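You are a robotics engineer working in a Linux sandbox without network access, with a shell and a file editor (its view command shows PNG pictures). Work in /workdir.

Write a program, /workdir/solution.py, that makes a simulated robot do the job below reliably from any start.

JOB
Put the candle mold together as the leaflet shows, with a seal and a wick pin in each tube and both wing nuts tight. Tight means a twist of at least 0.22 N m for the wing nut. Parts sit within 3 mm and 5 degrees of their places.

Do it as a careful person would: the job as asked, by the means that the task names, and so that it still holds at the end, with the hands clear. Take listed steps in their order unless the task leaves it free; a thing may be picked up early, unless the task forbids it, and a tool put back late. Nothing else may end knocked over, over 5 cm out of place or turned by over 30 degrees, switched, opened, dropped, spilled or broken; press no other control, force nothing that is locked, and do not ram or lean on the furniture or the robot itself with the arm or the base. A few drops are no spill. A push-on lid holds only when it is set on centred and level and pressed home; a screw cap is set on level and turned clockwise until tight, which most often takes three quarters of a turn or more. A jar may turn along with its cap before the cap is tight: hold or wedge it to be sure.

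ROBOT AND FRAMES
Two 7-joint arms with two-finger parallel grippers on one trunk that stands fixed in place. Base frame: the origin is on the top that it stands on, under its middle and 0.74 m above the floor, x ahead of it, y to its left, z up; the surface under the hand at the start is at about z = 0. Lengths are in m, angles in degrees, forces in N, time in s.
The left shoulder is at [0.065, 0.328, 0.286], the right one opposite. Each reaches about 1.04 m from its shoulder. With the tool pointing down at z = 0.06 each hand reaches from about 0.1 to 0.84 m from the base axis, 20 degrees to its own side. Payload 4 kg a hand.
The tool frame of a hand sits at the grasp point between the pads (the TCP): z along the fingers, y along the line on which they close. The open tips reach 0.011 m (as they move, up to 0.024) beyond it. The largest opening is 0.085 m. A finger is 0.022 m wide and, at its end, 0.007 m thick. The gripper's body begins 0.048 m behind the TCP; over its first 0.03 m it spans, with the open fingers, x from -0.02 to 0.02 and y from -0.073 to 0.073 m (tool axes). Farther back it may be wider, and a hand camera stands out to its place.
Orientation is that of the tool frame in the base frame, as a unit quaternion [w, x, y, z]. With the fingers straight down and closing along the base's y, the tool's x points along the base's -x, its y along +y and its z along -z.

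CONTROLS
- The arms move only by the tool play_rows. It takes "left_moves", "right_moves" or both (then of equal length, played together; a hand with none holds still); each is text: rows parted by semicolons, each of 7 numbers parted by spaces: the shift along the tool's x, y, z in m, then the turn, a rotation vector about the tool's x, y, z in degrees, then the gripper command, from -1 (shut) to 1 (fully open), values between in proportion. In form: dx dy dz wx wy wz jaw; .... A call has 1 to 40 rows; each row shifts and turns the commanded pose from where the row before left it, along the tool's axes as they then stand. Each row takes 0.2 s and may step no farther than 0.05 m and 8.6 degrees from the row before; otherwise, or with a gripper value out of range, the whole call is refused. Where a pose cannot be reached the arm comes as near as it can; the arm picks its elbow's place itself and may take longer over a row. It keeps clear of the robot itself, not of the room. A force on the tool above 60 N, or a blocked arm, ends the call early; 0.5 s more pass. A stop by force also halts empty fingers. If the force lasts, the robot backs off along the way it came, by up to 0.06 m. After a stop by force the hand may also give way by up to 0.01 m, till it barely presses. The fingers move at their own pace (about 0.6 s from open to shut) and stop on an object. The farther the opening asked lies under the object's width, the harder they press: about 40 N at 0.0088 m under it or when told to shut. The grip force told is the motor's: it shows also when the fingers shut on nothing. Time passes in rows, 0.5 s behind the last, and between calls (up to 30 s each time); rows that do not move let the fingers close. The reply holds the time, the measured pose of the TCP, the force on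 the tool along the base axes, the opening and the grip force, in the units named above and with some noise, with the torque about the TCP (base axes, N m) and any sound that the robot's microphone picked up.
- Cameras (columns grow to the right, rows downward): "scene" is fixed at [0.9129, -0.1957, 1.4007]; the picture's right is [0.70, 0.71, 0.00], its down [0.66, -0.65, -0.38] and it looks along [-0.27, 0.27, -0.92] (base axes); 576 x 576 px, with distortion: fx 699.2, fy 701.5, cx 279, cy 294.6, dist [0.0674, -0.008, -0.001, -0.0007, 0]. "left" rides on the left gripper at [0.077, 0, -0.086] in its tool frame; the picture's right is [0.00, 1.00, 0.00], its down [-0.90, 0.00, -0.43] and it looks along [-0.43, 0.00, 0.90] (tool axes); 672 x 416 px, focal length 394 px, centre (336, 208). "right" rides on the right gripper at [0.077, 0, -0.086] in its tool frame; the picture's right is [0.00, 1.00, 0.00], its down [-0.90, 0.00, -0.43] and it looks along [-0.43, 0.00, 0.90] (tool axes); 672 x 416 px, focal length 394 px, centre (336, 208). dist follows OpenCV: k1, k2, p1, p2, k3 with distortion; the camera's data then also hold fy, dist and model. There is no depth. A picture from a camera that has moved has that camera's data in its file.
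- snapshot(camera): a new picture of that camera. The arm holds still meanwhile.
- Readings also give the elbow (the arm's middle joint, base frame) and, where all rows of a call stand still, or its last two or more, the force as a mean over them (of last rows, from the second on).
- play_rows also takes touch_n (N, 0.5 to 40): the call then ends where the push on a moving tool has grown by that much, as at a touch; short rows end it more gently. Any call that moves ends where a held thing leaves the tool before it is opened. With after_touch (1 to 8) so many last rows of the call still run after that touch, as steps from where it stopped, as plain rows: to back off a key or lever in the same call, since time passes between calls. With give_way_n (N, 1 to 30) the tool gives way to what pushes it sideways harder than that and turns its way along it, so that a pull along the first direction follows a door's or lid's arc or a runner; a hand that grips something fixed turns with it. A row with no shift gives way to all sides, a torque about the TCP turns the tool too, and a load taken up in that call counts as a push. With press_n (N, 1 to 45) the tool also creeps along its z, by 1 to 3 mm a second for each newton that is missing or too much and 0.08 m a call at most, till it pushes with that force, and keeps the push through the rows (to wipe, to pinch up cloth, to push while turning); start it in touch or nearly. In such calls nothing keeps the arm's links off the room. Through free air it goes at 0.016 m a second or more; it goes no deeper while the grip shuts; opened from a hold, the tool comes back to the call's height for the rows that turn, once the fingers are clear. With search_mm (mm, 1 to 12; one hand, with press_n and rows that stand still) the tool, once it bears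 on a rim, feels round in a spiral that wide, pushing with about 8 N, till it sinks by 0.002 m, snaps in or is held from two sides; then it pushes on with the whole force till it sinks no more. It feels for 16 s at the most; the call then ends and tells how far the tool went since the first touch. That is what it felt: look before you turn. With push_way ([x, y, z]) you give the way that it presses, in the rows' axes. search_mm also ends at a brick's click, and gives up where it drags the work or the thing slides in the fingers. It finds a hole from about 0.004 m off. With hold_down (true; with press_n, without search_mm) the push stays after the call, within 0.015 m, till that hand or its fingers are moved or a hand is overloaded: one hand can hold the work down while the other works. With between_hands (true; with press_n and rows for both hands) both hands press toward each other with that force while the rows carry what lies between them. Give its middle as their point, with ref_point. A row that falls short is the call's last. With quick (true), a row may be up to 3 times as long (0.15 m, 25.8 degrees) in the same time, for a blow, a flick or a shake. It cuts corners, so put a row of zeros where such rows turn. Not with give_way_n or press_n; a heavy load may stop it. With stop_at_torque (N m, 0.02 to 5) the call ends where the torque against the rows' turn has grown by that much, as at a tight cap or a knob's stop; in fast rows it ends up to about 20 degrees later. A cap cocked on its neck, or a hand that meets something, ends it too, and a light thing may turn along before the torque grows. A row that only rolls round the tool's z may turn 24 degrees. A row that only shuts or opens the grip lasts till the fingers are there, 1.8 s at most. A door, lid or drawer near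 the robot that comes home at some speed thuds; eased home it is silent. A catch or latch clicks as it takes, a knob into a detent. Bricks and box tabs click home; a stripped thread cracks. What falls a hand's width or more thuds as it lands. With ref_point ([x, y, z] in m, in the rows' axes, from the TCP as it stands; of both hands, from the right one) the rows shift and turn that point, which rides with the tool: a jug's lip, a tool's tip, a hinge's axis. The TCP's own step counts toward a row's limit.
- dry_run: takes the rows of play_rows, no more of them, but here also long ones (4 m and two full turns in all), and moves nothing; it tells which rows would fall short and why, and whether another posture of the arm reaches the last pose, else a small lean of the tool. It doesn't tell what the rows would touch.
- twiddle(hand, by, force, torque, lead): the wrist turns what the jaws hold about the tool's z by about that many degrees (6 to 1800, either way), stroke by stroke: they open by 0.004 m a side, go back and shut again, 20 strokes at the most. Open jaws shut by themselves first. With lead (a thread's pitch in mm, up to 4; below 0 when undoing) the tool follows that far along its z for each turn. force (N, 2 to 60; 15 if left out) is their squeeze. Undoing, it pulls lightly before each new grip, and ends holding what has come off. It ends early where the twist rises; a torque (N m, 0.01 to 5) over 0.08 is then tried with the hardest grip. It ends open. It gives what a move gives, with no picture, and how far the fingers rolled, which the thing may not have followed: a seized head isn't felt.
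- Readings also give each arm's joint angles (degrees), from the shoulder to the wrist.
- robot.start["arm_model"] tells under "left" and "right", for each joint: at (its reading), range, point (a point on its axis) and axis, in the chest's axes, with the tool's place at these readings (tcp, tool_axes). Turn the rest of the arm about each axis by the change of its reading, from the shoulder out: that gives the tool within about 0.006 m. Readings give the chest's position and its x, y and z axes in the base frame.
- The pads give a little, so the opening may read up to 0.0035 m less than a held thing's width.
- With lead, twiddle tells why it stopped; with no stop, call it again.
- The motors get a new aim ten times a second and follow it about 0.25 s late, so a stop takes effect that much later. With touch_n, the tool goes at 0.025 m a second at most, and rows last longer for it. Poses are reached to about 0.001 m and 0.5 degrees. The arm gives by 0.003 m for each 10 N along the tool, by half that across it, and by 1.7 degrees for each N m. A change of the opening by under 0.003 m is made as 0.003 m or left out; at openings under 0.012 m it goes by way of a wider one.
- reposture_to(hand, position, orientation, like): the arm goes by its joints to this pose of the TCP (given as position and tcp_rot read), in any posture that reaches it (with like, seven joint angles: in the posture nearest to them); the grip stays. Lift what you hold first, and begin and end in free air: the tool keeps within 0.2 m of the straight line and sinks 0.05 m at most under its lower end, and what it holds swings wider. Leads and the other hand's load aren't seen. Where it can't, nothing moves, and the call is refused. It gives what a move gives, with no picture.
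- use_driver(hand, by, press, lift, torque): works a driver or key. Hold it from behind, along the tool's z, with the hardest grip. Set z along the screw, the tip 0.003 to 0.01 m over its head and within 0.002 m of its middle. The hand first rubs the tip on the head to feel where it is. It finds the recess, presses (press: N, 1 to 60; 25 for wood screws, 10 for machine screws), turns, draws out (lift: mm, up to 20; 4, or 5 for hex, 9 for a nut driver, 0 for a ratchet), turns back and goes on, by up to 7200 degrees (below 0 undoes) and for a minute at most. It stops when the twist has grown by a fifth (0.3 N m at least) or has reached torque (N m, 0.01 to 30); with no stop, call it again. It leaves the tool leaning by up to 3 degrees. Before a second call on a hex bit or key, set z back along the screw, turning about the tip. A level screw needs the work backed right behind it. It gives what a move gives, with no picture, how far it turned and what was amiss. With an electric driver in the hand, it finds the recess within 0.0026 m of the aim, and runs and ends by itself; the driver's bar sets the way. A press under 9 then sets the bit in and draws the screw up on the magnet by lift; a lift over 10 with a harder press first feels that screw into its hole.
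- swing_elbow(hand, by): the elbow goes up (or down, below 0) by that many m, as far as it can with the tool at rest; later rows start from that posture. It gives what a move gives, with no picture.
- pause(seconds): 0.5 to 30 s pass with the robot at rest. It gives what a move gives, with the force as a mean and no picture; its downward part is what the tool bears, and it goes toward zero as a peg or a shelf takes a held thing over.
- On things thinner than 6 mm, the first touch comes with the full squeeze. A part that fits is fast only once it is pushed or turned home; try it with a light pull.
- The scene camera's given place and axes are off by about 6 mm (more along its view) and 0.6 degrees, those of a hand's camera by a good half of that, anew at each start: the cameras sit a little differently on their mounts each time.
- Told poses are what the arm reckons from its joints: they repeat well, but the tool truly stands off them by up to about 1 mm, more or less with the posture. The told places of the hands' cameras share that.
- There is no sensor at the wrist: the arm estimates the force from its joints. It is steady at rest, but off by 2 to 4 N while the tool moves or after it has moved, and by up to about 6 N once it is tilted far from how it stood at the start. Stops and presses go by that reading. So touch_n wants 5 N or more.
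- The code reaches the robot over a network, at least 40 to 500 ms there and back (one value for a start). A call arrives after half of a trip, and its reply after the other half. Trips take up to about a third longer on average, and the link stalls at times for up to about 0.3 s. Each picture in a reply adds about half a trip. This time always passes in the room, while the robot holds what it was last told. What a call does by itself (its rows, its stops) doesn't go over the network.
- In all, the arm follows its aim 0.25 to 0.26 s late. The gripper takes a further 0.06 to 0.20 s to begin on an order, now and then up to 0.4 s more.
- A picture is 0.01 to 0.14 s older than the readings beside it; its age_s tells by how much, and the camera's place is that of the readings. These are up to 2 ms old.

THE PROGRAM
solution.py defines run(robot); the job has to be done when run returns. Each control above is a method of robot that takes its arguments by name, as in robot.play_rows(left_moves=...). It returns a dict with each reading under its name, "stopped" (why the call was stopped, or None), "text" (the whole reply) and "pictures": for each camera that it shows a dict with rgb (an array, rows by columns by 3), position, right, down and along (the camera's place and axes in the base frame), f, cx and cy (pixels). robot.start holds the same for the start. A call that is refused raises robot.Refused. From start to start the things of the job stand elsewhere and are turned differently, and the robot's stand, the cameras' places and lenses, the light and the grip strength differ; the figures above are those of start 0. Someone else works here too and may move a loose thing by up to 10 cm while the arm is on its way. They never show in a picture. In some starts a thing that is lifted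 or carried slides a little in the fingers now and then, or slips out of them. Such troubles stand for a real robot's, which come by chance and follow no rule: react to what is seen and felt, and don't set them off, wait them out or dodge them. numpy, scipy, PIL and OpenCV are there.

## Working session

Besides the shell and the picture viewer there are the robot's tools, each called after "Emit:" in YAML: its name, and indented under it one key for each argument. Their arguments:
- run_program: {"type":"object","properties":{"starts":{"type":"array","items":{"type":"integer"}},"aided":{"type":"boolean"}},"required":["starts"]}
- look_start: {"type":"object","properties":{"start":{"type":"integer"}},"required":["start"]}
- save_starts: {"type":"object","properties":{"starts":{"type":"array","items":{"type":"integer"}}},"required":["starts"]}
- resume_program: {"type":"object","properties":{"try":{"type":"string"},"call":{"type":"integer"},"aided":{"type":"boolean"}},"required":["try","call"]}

Start 0 reads:
time_s: 0.0
left_position: [0.4113, 0.3553, 0.3414]
left_tcp_rot: [0.0, 0.0, 1.0, 0.0]
left_wrist_force: [0.0, 0.0, 0.0]
left_torque: [0.0, 0.0, 0.0]
left_gripper_width: 0.0853
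left_grasp_force: 0.0
left_joint angles: [114.6, -39.2, 73.8, 95.6, 37.6, 95.7, 139.3]
left_elbow: [0.1781, 0.5631, 0.6161]
right_position: [0.3759, -0.0143, 0.255]
right_tcp_rot: [0.0, 0.0, 1.0, 0.0]
right_wrist_force: [0.0, 0.0, 0.0]
right_torque: [0.0, 0.0, 0.0]
right_gripper_width: 0.0853
right_grasp_force: 0.1
right_joint angles: [43.3, 21.5, -2.2, 89.6, 0.9, 69.0, 134.4]
right_elbow: [0.176, -0.2289, 0.677]
chest position: [0.0001, -0.0, 0.2858]
chest axes: [[1.0, 0.0, 0.0], [0.0, 1.0, 0.0], [0.0, 0.0, 1.0]]
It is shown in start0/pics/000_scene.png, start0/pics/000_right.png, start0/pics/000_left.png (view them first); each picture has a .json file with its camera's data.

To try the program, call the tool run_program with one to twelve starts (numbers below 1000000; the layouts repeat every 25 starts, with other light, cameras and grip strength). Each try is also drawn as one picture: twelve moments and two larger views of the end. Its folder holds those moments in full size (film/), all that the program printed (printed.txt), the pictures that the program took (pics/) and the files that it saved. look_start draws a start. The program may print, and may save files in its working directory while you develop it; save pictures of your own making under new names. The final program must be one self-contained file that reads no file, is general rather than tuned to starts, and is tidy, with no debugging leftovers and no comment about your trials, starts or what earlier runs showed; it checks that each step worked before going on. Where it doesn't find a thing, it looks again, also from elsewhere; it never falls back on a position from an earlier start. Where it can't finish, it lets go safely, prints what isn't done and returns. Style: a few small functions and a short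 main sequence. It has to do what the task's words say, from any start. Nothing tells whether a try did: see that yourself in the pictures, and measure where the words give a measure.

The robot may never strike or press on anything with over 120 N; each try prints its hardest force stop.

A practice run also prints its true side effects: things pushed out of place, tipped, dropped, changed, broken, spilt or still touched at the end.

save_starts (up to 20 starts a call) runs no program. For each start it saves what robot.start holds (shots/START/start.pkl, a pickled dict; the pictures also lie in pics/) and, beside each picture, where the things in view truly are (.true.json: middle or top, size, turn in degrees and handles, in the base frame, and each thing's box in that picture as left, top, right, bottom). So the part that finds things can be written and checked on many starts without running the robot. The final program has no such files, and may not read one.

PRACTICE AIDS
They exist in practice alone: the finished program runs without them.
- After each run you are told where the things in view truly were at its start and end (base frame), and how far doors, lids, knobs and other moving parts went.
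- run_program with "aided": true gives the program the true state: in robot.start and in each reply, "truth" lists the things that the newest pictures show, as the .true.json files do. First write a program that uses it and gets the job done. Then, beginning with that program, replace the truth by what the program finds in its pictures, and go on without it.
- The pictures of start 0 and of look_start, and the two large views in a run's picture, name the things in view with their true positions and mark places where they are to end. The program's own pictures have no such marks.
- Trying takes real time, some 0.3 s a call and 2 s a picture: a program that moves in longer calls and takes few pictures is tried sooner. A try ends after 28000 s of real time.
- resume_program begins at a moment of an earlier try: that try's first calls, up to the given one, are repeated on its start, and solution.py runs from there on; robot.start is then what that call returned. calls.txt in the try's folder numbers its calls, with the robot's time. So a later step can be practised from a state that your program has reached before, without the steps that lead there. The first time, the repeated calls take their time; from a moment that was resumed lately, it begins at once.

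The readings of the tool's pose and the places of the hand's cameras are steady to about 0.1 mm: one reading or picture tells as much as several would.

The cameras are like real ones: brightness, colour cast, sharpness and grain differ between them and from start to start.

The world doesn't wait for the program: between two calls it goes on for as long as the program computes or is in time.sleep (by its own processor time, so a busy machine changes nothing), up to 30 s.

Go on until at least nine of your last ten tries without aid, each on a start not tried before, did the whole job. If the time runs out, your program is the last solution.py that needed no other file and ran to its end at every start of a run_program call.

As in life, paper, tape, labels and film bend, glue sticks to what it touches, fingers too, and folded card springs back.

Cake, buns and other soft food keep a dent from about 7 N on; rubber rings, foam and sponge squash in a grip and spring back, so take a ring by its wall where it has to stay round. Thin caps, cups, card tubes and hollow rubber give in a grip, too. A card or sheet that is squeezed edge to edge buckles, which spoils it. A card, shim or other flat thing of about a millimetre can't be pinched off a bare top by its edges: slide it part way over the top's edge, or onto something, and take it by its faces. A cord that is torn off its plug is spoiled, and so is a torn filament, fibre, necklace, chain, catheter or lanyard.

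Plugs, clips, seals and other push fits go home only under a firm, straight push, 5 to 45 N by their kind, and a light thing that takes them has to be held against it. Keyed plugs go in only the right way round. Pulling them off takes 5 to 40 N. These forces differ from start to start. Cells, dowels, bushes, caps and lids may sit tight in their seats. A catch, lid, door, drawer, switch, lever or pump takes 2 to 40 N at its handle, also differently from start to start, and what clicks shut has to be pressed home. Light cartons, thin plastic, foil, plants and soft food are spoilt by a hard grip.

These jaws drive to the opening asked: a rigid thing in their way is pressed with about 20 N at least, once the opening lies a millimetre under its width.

```bash
cd /workdir; ls -laR . | head -50; cat start0/pics/*.json; nproc; python3 -c "import sys, numpy, scipy, cv2, PIL; print(sys.version, numpy.__version__, scipy.__version__, cv2.__version__, PIL.__version__)"
```

```text
.:
total 16
drwxr-xr-x  4 agent agent 4096 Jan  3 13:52 .
drwxr-xr-x 22 root  root  4096 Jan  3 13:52 ..
drwxr-xr-x  2 agent agent 4096 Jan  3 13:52 pics
drwxr-xr-x  3 agent agent 4096 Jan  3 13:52 start0

./pics:
total 8
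drwxr-xr-x 2 agent agent 4096 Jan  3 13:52 .
drwxr-xr-x 4 agent agent 4096 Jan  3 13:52 ..

./start0:
total 12
drwxr-xr-x 3 agent agent 4096 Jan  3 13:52 .
drwxr-xr-x 4 agent agent 4096 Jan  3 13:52 ..
drwxr-xr-x 2 agent agent 4096 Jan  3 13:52 pics

./start0/pics:
total 1348
drwxr-xr-x 2 agent agent   4096 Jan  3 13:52 .
drwxr-xr-x 3 agent agent   4096 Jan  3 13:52 ..
-rw-r--r-- 1 agent agent    194 Jan  1  1970 000_left.json
-rw-r--r-- 1 agent agent 460971 Jan  1  1970 000_left.png
-rw-r--r-- 1 agent agent    196 Jan  1  1970 000_right.json
-rw-r--r-- 1 agent agent 390754 Jan  1  1970 000_right.png
-rw-r--r-- 1 agent agent    276 Jan  1  1970 000_scene.json
-rw-r--r-- 1 agent agent 502128 Jan  1  1970 000_scene.png
{"position": [0.3342, 0.3556, 0.4276], "right": [0.0004, 1.0, 0.0013], "down": [0.9029, -0.0009, 0.4298], "along": [0.4298, 0.001, -0.9029], "f": 394.5, "cx": 336.0, "cy": 208.0, "age_s": 0.034}{"position": [0.2994, -0.0144, 0.3406], "right": [0.0001, 1.0, 0.0011], "down": [0.9033, -0.0006, 0.4289], "along": [0.4289, 0.0009, -0.9033], "f": 394.5, "cx": 336.0, "cy": 208.0, "age_s": 0.043}{"position": [0.9129, -0.1957, 1.4007], "right": [0.7045, 0.7097, 0.0], "down": [0.6563, -0.6515, -0.3806], "along": [-0.2701, 0.2681, -0.9247], "f": 699.2, "cx": 279.0, "cy": 294.6, "fy": 701.5, "dist": [0.0674, -0.008, -0.001, -0.0007, 0], "model": "radial", "age_s": 0.046}2
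3.13.15 (main, Aug  5 2026, 12:25:43) [GCC 15.3.0] 2.3.5 1.16.1 4.12.0 12.3.0
```

View /workdir/start0/pics/000_scene.png

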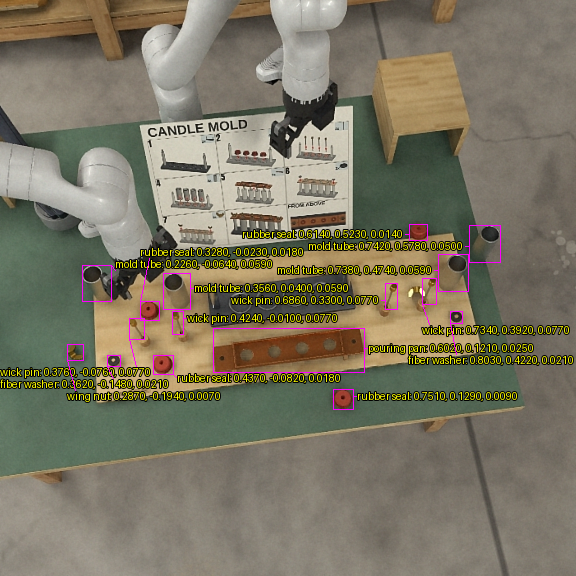

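View /workdir/start0/pics/000_right.png

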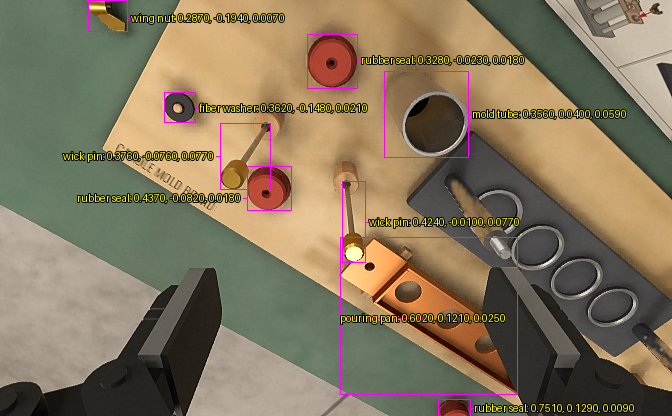

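View /workdir/start0/pics/000_left.png

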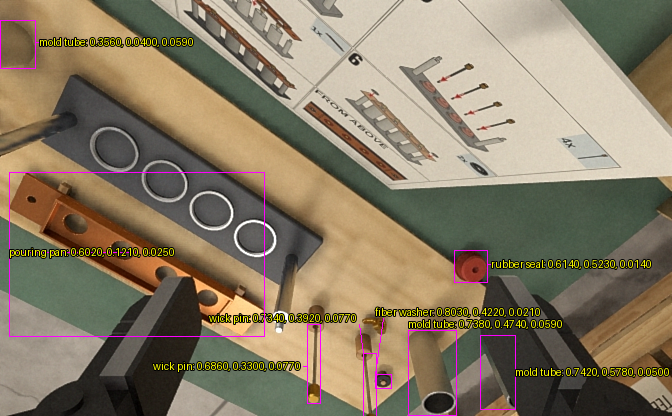

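Emit:
save_starts:
  starts: [0,1,2,3,4,5,6,7,8,9,10,11]

```text
shots/0: start.pkl, pics/000_scene.true.json, pics/000_right.true.json, pics/000_left.true.json
shots/1: start.pkl, pics/000_scene.true.json, pics/000_right.true.json, pics/000_left.true.json
shots/2: start.pkl, pics/000_scene.true.json, pics/000_right.true.json, pics/000_left.true.json
shots/3: start.pkl, pics/000_scene.true.json, pics/000_right.true.json, pics/000_left.true.json
shots/4: start.pkl, pics/000_scene.true.json, pics/000_right.true.json, pics/000_left.true.json
shots/5: start.pkl, pics/000_scene.true.json, pics/000_right.true.json, pics/000_left.true.json
shots/6: start.pkl, pics/000_scene.true.json, pics/000_right.true.json, pics/000_left.true.json
shots/7: start.pkl, pics/000_scene.true.json, pics/000_right.true.json, pics/000_left.true.json
shots/8: start.pkl, pics/000_scene.true.json, pics/000_right.true.json, pics/000_left.true.json
shots/9: start.pkl, pics/000_scene.true.json, pics/000_right.true.json, pics/000_left.true.json
shots/10: start.pkl, pics/000_scene.true.json, pics/000_right.true.json, pics/000_left.true.json
shots/11: start.pkl, pics/000_scene.true.json, pics/000_right.true.json, pics/000_left.true.json
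```

```bash
cd /workdir; ls -R shots/0; cat shots/0/pics/000_scene.true.json; echo; python3 -c "
import pickle
d=pickle.load(open('shots/0/start.pkl','rb'))
for k,v in d.items():
    if k=='pictures':
        for c,p in v.items(): print(c,{a:(b if a!='rgb' else b.shape) for a,b in p.items()})
    else: print(k,':',v)
"
```

```text
shots/0:
pics
start.pkl

shots/0/pics:
000_left.json
000_left.png
000_left.true.json
000_right.json
000_right.png
000_right.true.json
000_scene.json
000_scene.png
000_scene.true.json
{"time_s": 0.0, "things": [{"name": "mold tube", "centre": [0.356, 0.04, 0.059], "size": [0.04, 0.04, 0.1], "yaw": 52.0, "tilt": 0, "foot_top_z": [0.009, 0.109], "box": [163, 273, 190, 309]}, {"name": "rubber seal", "centre": [0.437, -0.082, 0.018], "size": [0.04, 0.04, 0.017], "yaw": 9.0, "tilt": 0, "foot_top_z": [0.009, 0.026], "box": [153, 355, 173, 374]}, {"name": "wick pin", "centre": [0.424, -0.01, 0.077], "size": [0.013, 0.013, 0.136], "yaw": 52.0, "tilt": 1, "foot_top_z": [0.009, 0.145], "box": [172, 311, 183, 334]}, {"name": "mold tube", "centre": [0.226, -0.064, 0.059], "size": [0.04, 0.04, 0.1], "yaw": -116.0, "tilt": 0, "foot_top_z": [0.009, 0.109], "box": [82, 265, 111, 301]}, {"name": "rubber seal", "centre": [0.328, -0.023, 0.018], "size": [0.04, 0.04, 0.017], "yaw": -26.0, "tilt": 0, "foot_top_z": [0.009, 0.026], "box": [140, 301, 159, 320]}, {"name": "wick pin", "centre": [0.376, -0.076, 0.077], "size": [0.013, 0.013, 0.136], "yaw": 52.0, "tilt": 1, "foot_top_z": [0.009, 0.145], "box": [129, 318, 144, 339]}, {"name": "mold tube", "centre": [0.742, 0.578, 0.05], "size": [0.04, 0.04, 0.1], "yaw": 23.0, "tilt": 0, "foot_top_z": [0.0, 0.1], "box": [469, 225, 500, 262]}, {"name": "rubber seal", "centre": [0.751, 0.129, 0.009], "size": [0.04, 0.04, 0.017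], "yaw": -163.0, "tilt": 0, "foot_top_z": [0.0, 0.017], "box": [333, 389, 353, 409]}, {"name": "wick pin", "centre": [0.686, 0.33, 0.077], "size": [0.013, 0.013, 0.136], "yaw": 52.0, "tilt": 1, "foot_top_z": [0.009, 0.145], "box": [385, 283, 397, 309]}, {"name": "mold tube", "centre": [0.738, 0.474, 0.059], "size": [0.04, 0.04, 0.1], "yaw": -59.0, "tilt": 0, "foot_top_z": [0.009, 0.109], "box": [438, 254, 468, 291]}, {"name": "rubber seal", "centre": [0.614, 0.523, 0.014], "size": [0.04, 0.04, 0.017], "yaw": 70.0, "tilt": 19, "foot_top_z": [-0.002, 0.03], "box": [409, 224, 427, 240]}, {"name": "wick pin", "centre": [0.734, 0.392, 0.077], "size": [0.013, 0.013, 0.136], "yaw": 52.0, "tilt": 1, "foot_top_z": [0.009, 0.145], "box": [422, 278, 436, 304]}, {"name": "pouring pan", "centre": [0.602, 0.121, 0.025], "size": [0.31, 0.054, 0.015], "yaw": 52.0, "tilt": 0, "foot_top_z": [0.017, 0.032], "box": [213, 328, 364, 372]}, {"name": "fiber washer", "centre": [0.362, -0.148, 0.021], "size": [0.024, 0.023, 0.004], "yaw": 52.0, "tilt": 0, "foot_top_z": [0.019, 0.023], "box": [107, 355, 120, 366]}, {"name": "fiber washer", "centre": [0.803, 0.422, 0.021], "size": [0.024, 0.023, 0.004], "yaw": 52.0, "tilt": 0, "foot_top_z": [0.019, 0.023], "box": [450, 311, 462, 323]}, {"name": "wing nut", "centre": [0.287, -0.194, 0.007], "size": [0.036, 0.017, 0.022], "yaw": 175.0, "tilt": 98, "foot_top_z": [-0.003, 0.017], "box": [67, 344, 83, 360]}]}
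stopped : None
text : time_s: 0.0
left_position: [0.4113, 0.3553, 0.3414]
left_tcp_rot: [0.0, 0.0, 1.0, 0.0]
left_wrist_force: [0.0, 0.0, 0.0]
left_torque: [0.0, 0.0, 0.0]
left_gripper_width: 0.0853
left_grasp_force: 0.0
left_joint angles: [114.6, -39.2, 73.8, 95.6, 37.6, 95.7, 139.3]
left_elbow: [0.1781, 0.5631, 0.6161]
right_position: [0.3759, -0.0143, 0.255]
right_tcp_rot: [0.0, 0.0, 1.0, 0.0]
right_wrist_force: [0.0, 0.0, 0.0]
right_torque: [0.0, 0.0, 0.0]
right_gripper_width: 0.0853
right_grasp_force: 0.1
right_joint angles: [43.3, 21.5, -2.2, 89.6, 0.9, 69.0, 134.4]
right_elbow: [0.176, -0.2289, 0.677]
chest position: [0.0001, -0.0, 0.2858]
chest axes: [[1.0, 0.0, 0.0], [0.0, 1.0, 0.0], [0.0, 0.0, 1.0]]
time_s : 0.0
left_position : [0.4113, 0.3553, 0.3414]
left_tcp_rot : [0.0, 0.0, 1.0, 0.0]
left_wrist_force : [0.0, 0.0, 0.0]
left_torque : [0.0, 0.0, 0.0]
left_gripper_width : 0.0853
left_grasp_force : 0.0
left_joint angles : [114.6, -39.2, 73.8, 95.6, 37.6, 95.7, 139.3]
left_elbow : [0.1781, 0.5631, 0.6161]
right_position : [0.3759, -0.0143, 0.255]
right_tcp_rot : [0.0, 0.0, 1.0, 0.0]
right_wrist_force : [0.0, 0.0, 0.0]
right_torque : [0.0, 0.0, 0.0]
right_gripper_width : 0.0853
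right_grasp_force : 0.1
right_joint angles : [43.3, 21.5, -2.2, 89.6, 0.9, 69.0, 134.4]
right_elbow : [0.176, -0.2289, 0.677]
chest position : [0.0001, -0.0, 0.2858]
chest axes : [[1.0, 0.0, 0.0], [0.0, 1.0, 0.0], [0.0, 0.0, 1.0]]
scene {'position': array([ 0.9129, -0.1957,  1.4007]), 'right': array([0.7045, 0.7097, 0.    ]), 'down': array([ 0.6563, -0.6515, -0.3806]), 'along': array([-0.2701,  0.2681, -0.9247]), 'f': 699.2, 'cx': 279.0, 'cy': 294.6, 'fy': 701.5, 'dist': array([ 0.0674, -0.008 , -0.001 , -0.0007,  0.    ]), 'model': 'radial', 'age_s': 0.046, 'rgb': (576, 576, 3)}
right {'position': array([ 0.2994, -0.0144,  0.3406]), 'right': array([1.0e-04, 1.0e+00, 1.1e-03]), 'down': array([ 9.033e-01, -6.000e-04,  4.289e-01]), 'along': array([ 4.289e-01,  9.000e-04, -9.033e-01]), 'f': 394.5, 'cx': 336.0, 'cy': 208.0, 'age_s': 0.043, 'rgb': (416, 672, 3)}
left {'position': array([0.3342, 0.3556, 0.4276]), 'right': array([4.0e-04, 1.0e+00, 1.3e-03]), 'down': array([ 9.029e-01, -9.000e-04,  4.298e-01]), 'along': array([ 0.4298,  0.001 , -0.9029]), 'f': 394.5, 'cx': 336.0, 'cy': 208.0, 'age_s': 0.034, 'rgb': (416, 672, 3)}
arm_model : {'left': {'at': [114.6, -39.21, 73.83, 95.6, 37.62, 95.67, 139.3], 'range': [[-175.0, 175.0], [-126.0, 126.0], [-175.0, 175.0], [2.0, 145.0], [-175.0, 175.0], [-117.0, 117.0], [-175.0, 175.0]], 'point': [[0.06, 0.33, -0.1283], [0.0649, 0.3278, 0.0], [0.1261, 0.446, 0.163], [0.1778, 0.5634, 0.3299], [0.3314, 0.4245, 0.3545], [0.4112, 0.3556, 0.3651], [0.4112, 0.3554, 0.1976]], 'axis': [[0.0, 0.0, -1.0], [0.9092, -0.4163, 0.0], [0.2632, 0.5748, 0.7748], [0.5629, 0.5607, -0.6072], [0.7541, -0.6492, 0.0996], [0.6524, 0.7578, 0.0001], [0.0007, -0.0004, -1.0]], 'slides': [False, False, False, False, False, False, False], 'tcp': [0.4113, 0.3554, 0.0556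], 'tool_axes': [[-1.0, 0.0004, -0.0007], [0.0004, 1.0, -0.0004], [0.0007, -0.0004, -1.0]]}, 'right': {'at': [43.25, 21.47, -2.21, 89.63, 0.86, 68.96, 134.38], 'range': [[-175.0, 175.0], [-126.0, 126.0], [-175.0, 175.0], [2.0, 145.0], [-175.0, 175.0], [-117.0, 117.0], [-175.0, 175.0]], 'point': [[0.06, -0.33, -0.1283], [0.0637, -0.3339, 0.0], [0.1241, -0.2858, 0.1958], [0.1757, -0.2286, 0.3917], [0.3072, -0.0851, 0.3168], [0.3762, -0.0143, 0.2787], [0.3759, -0.0142, 0.1113]], 'axis': [[0.0, 0.0, 1.0], [-0.6852, 0.7284, 0.0], [-0.2666, -0.2508, -0.9306], [-0.7109, 0.7032, 0.0141], [-0.6526, -0.6669, 0.3597], [-0.7147, 0.6994, 0.0002], [0.0006, 0.0003, 1.0]], 'slides': [False, False, False, False, False, False, False], 'tcp': [0.3759, -0.0143, -0.0308], 'tool_axes': [[-1.0, 0.0, 0.0006], [0.0, 1.0, -0.0003], [-0.0006, -0.0003, -1.0]]}}
```

```bash
cd /workdir; mkdir -p tmp; python3 -c "
from PIL import Image
im=Image.open('shots/0/pics/000_scene.png'); 
im.crop((130,100,370,250)).resize((1440,900),Image.LANCZOS).save('tmp/leaf.png')
im.crop((50,200,520,420)).resize((1645,770),Image.LANCZOS).save('tmp/board.png')
W=Image.new('RGB',(576*3,576*2))
for k in range(2):
  for i in range(6):
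    W.paste(Image.open(f'shots/{i+6*k}/pics/000_scene.png'),((i%3)*576,(i//3)*576))
  W.save(f'tmp/m{k}.png')
"
```

```text
(no output)
```

View /workdir/tmp/leaf.png

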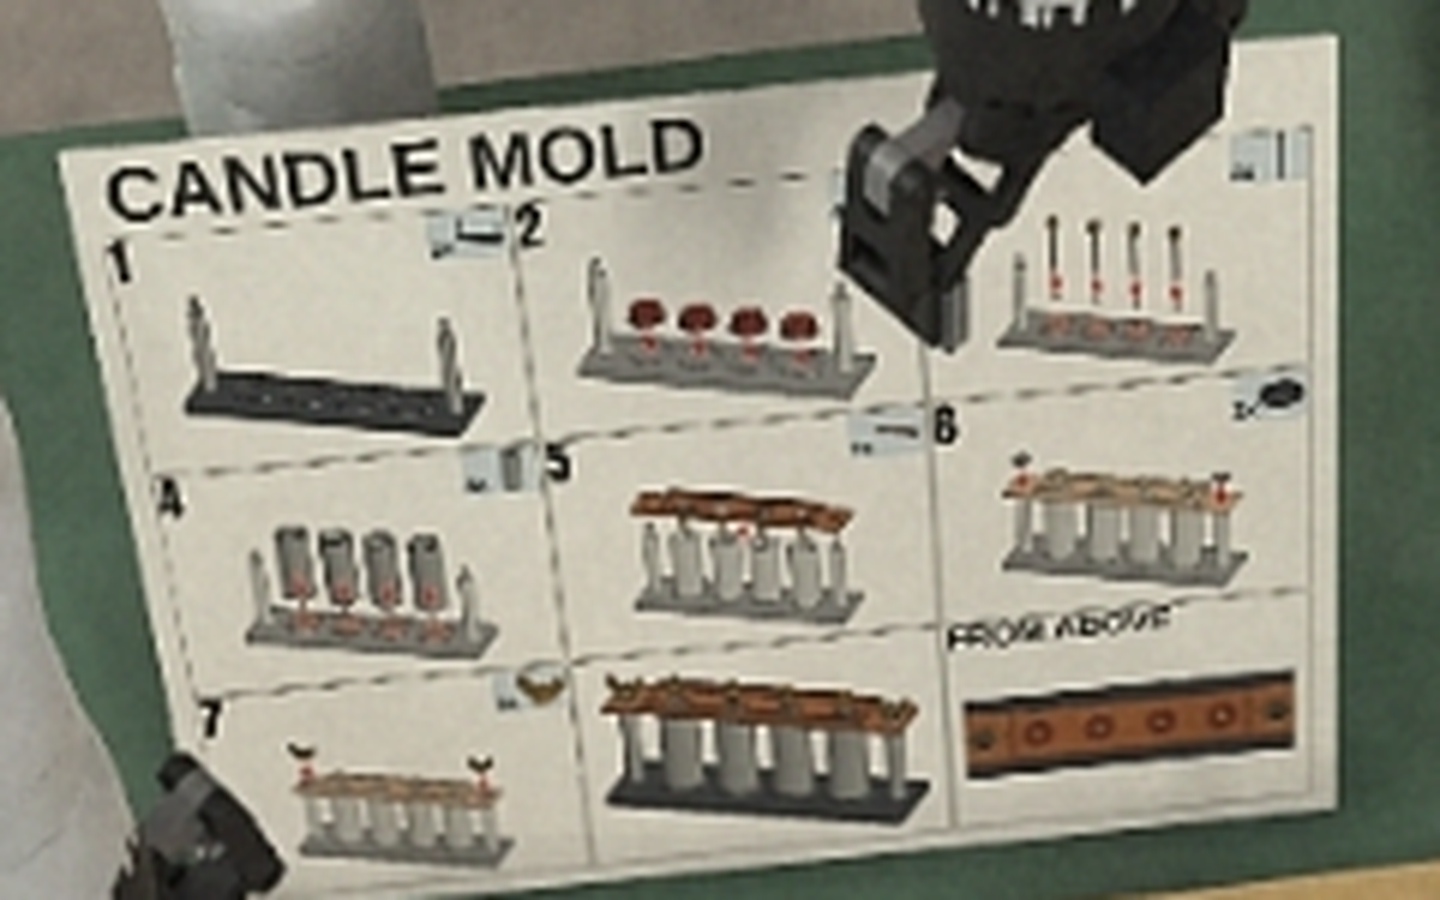

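View /workdir/tmp/board.png

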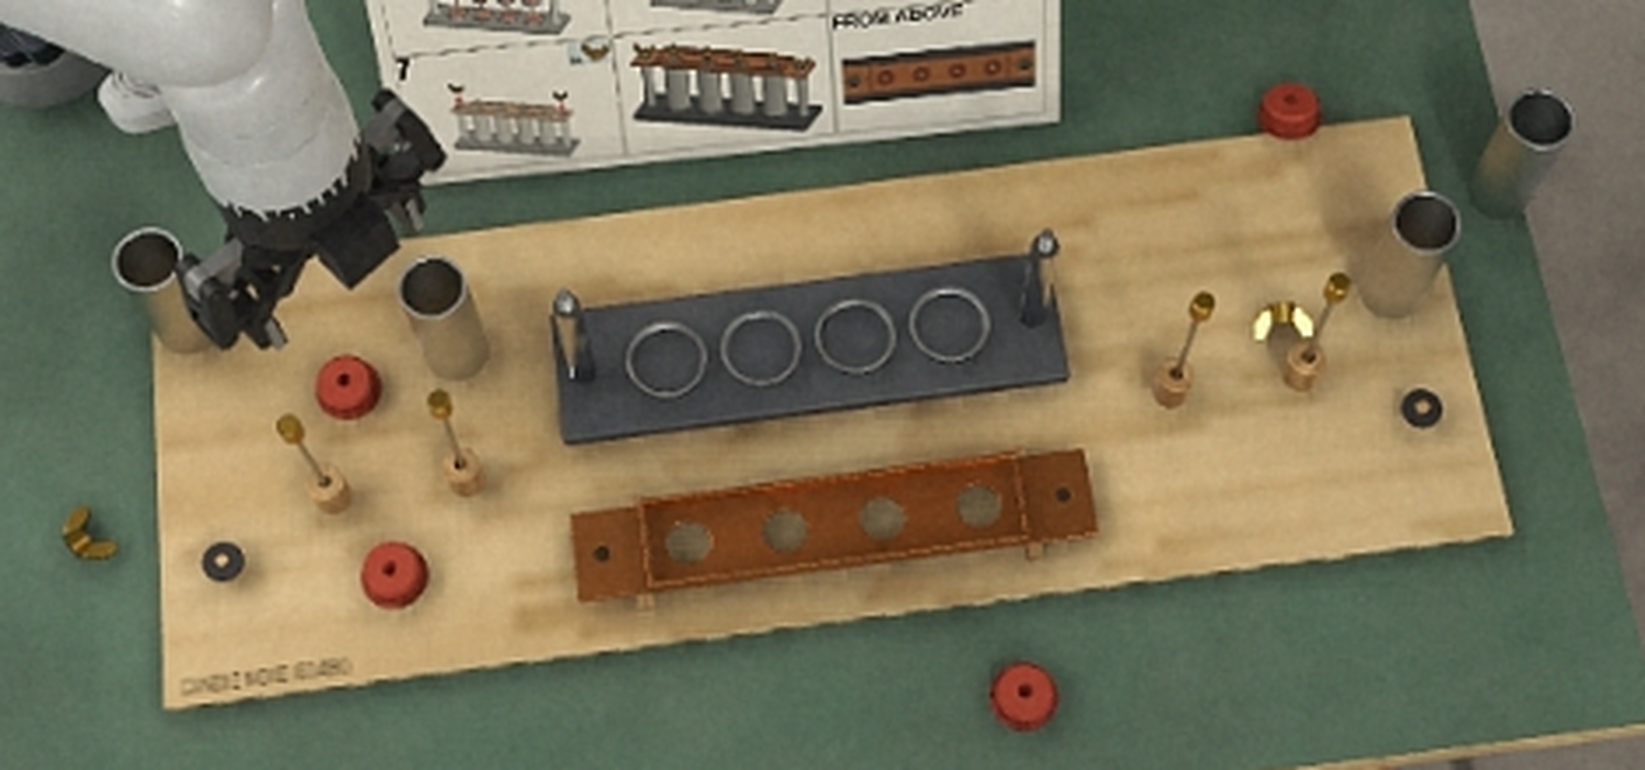

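View /workdir/tmp/m0.png

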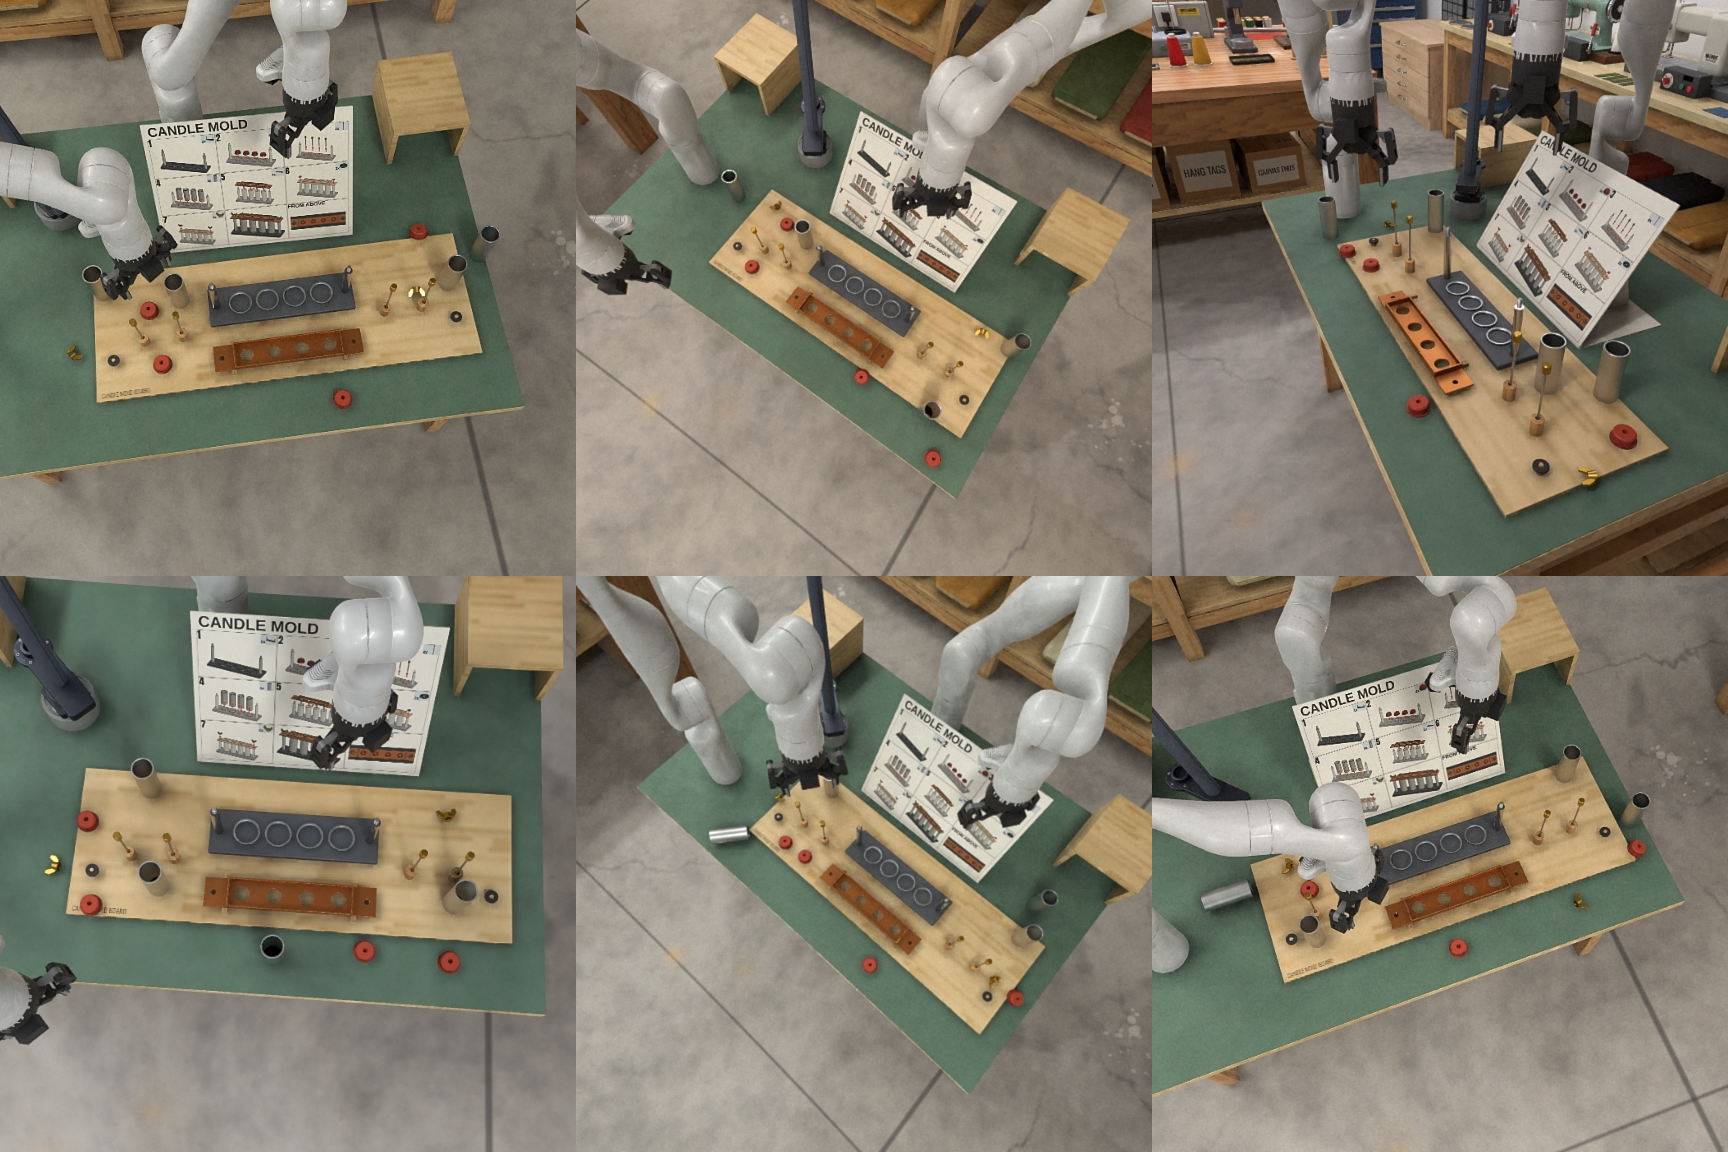

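View /workdir/tmp/m1.png

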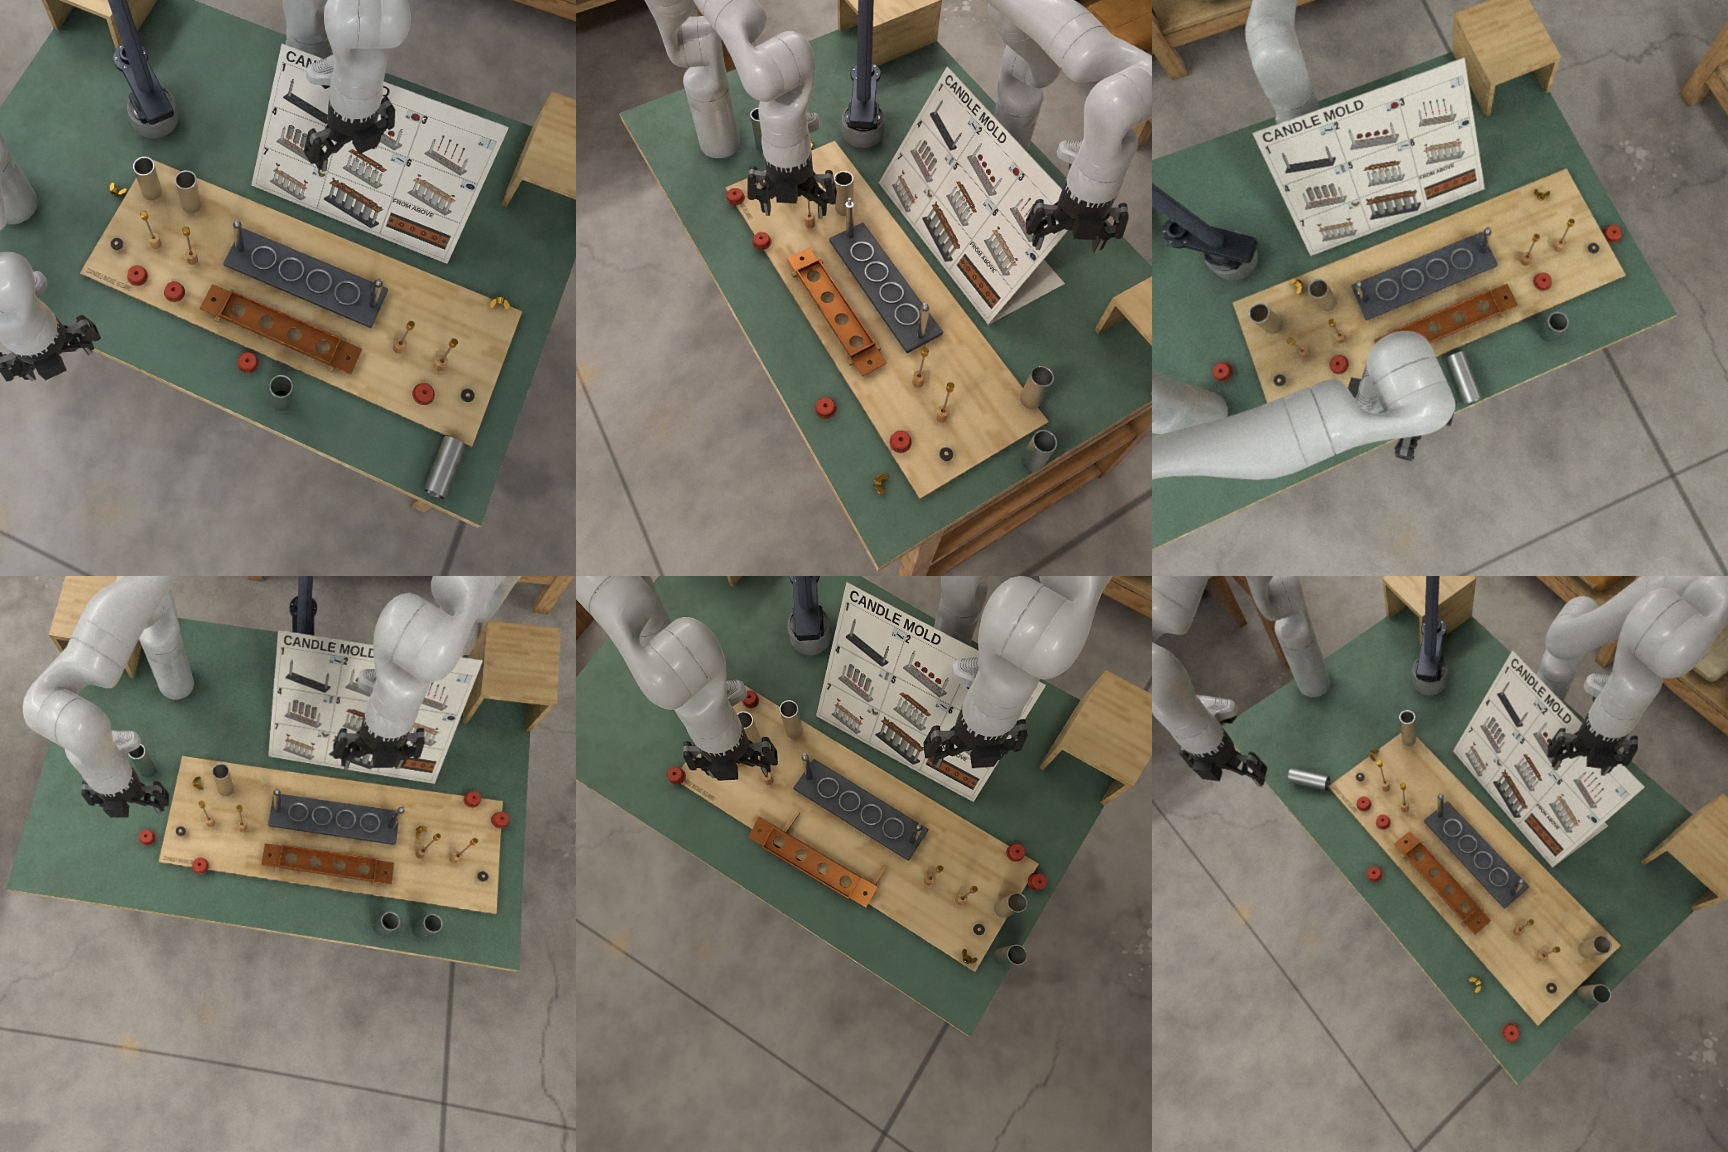

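Emit:
save_starts:
  starts: [12,13,14,15,16,17,18,19,20,21,22,23,24]

```text
start 12: the simulator could not run this start; take another
shots/13: start.pkl, pics/000_scene.true.json, pics/000_right.true.json, pics/000_left.true.json
shots/14: start.pkl, pics/000_scene.true.json, pics/000_right.true.json, pics/000_left.true.json
shots/15: start.pkl, pics/000_scene.true.json, pics/000_right.true.json, pics/000_left.true.json
shots/16: start.pkl, pics/000_scene.true.json, pics/000_right.true.json, pics/000_left.true.json
shots/17: start.pkl, pics/000_scene.true.json, pics/000_right.true.json, pics/000_left.true.json
shots/18: start.pkl, pics/000_scene.true.json, pics/000_right.true.json, pics/000_left.true.json
shots/19: start.pkl, pics/000_scene.true.json, pics/000_right.true.json, pics/000_left.true.json
start 20: the simulator could not run this start; take another
shots/21: start.pkl, pics/000_scene.true.json, pics/000_right.true.json, pics/000_left.true.json
shots/22: start.pkl, pics/000_scene.true.json, pics/000_right.true.json, pics/000_left.true.json
shots/23: start.pkl, pics/000_scene.true.json, pics/000_right.true.json, pics/000_left.true.json
shots/24: start.pkl, pics/000_scene.true.json, pics/000_right.true.json, pics/000_left.true.json
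```

Emit:
look_start:
  start: 4

```text
time_s: 0.0
left_position: [0.4828, 0.2505, 0.2931]
left_tcp_rot: [0.001, -0.001, 1.0, 0.0]
left_wrist_force: [0.0, 0.0, 0.0]
left_torque: [0.0, 0.0, 0.0]
left_gripper_width: 0.0853
left_grasp_force: 0.2
left_joint angles: [-29.2, 30.0, -63.7, 86.6, 27.1, 80.2, 143.9]
left_elbow: [0.2349, 0.438, 0.653]
right_position: [0.363, -0.0978, 0.3611]
right_tcp_rot: [0.0, 0.001, 1.0, 0.0]
right_wrist_force: [0.0, 0.0, 0.0]
right_torque: [0.0, 0.0, 0.0]
right_gripper_width: 0.0853
right_grasp_force: 0.0
right_joint angles: [21.2, 10.5, -19.8, 85.6, 3.5, 84.6, 138.9]
right_elbow: [0.1309, -0.3079, 0.6999]
chest position: [0.0, -0.0, 0.2859]
chest axes: [[1.0, 0.0, 0.0], [0.0, 1.0, 0.0], [0.0, 0.0, 1.0]]
pictures: runs/003_start4/pics/000_scene.png, runs/003_start4/pics/000_right.png, runs/003_start4/pics/000_left.png
```

```bash
cd /workdir; python3 -c "
from PIL import Image
import os
L=[13,14,15,16,17,18,19,21,22,23,24]
for k in range(2):
  W=Image.new('RGB',(576*3,576*2))
  for i,s in enumerate(L[6*k:6*k+6]):
    W.paste(Image.open(f'shots/{s}/pics/000_scene.png'),((i%3)*576,(i//3)*576))
  W.save(f'tmp/m{k+2}.png')
"
cat > tmp/tab.py <<'E'
import json,glob,pickle,numpy as np,os
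for s in sorted(int(x) for x in os.listdir('shots')):
    th={}
    for c in ['scene','left','right']:
        for t in json.load(open(f'shots/{s}/pics/000_{c}.true.json'))['things']:
            th[(t['name'],tuple(t['centre']))]=t
    d=pickle.load(open(f'shots/{s}/start.pkl','rb'))
    print('==',s,'L',d['left_position'],'R',d['right_position'],'cam',d['scene']['position'],d['scene']['f'],d['scene']['rgb'].shape, d['left']['rgb'].shape, d['left']['f'])
    for k in sorted(th):
        t=th[k]
        if t['name'] in('mold tube','rubber seal') and t['tilt']<2 and s>3: continue
        if t['name'] in('wick pin','fiber washer') and t['tilt']<3 and s>3: continue
        print('  ',t['name'],t['centre'],t['size'],t['yaw'],t['tilt'],t['foot_top_z'],{a:b for a,b in t.items() if a not in('name','centre','size','yaw','tilt','foot_top_z','box')} or '')
E
python3 tmp/tab.py
```

```text
Traceback (most recent call last):
  File "/workdir/tmp/tab.py", line 8, in <module>
    print('==',s,'L',d['left_position'],'R',d['right_position'],'cam',d['scene']['position'],d['scene']['f'],d['scene']['rgb'].shape, d['left']['rgb'].shape, d['left']['f'])
                                                                      ~^^^^^^^^^
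KeyError: 'scene'
```

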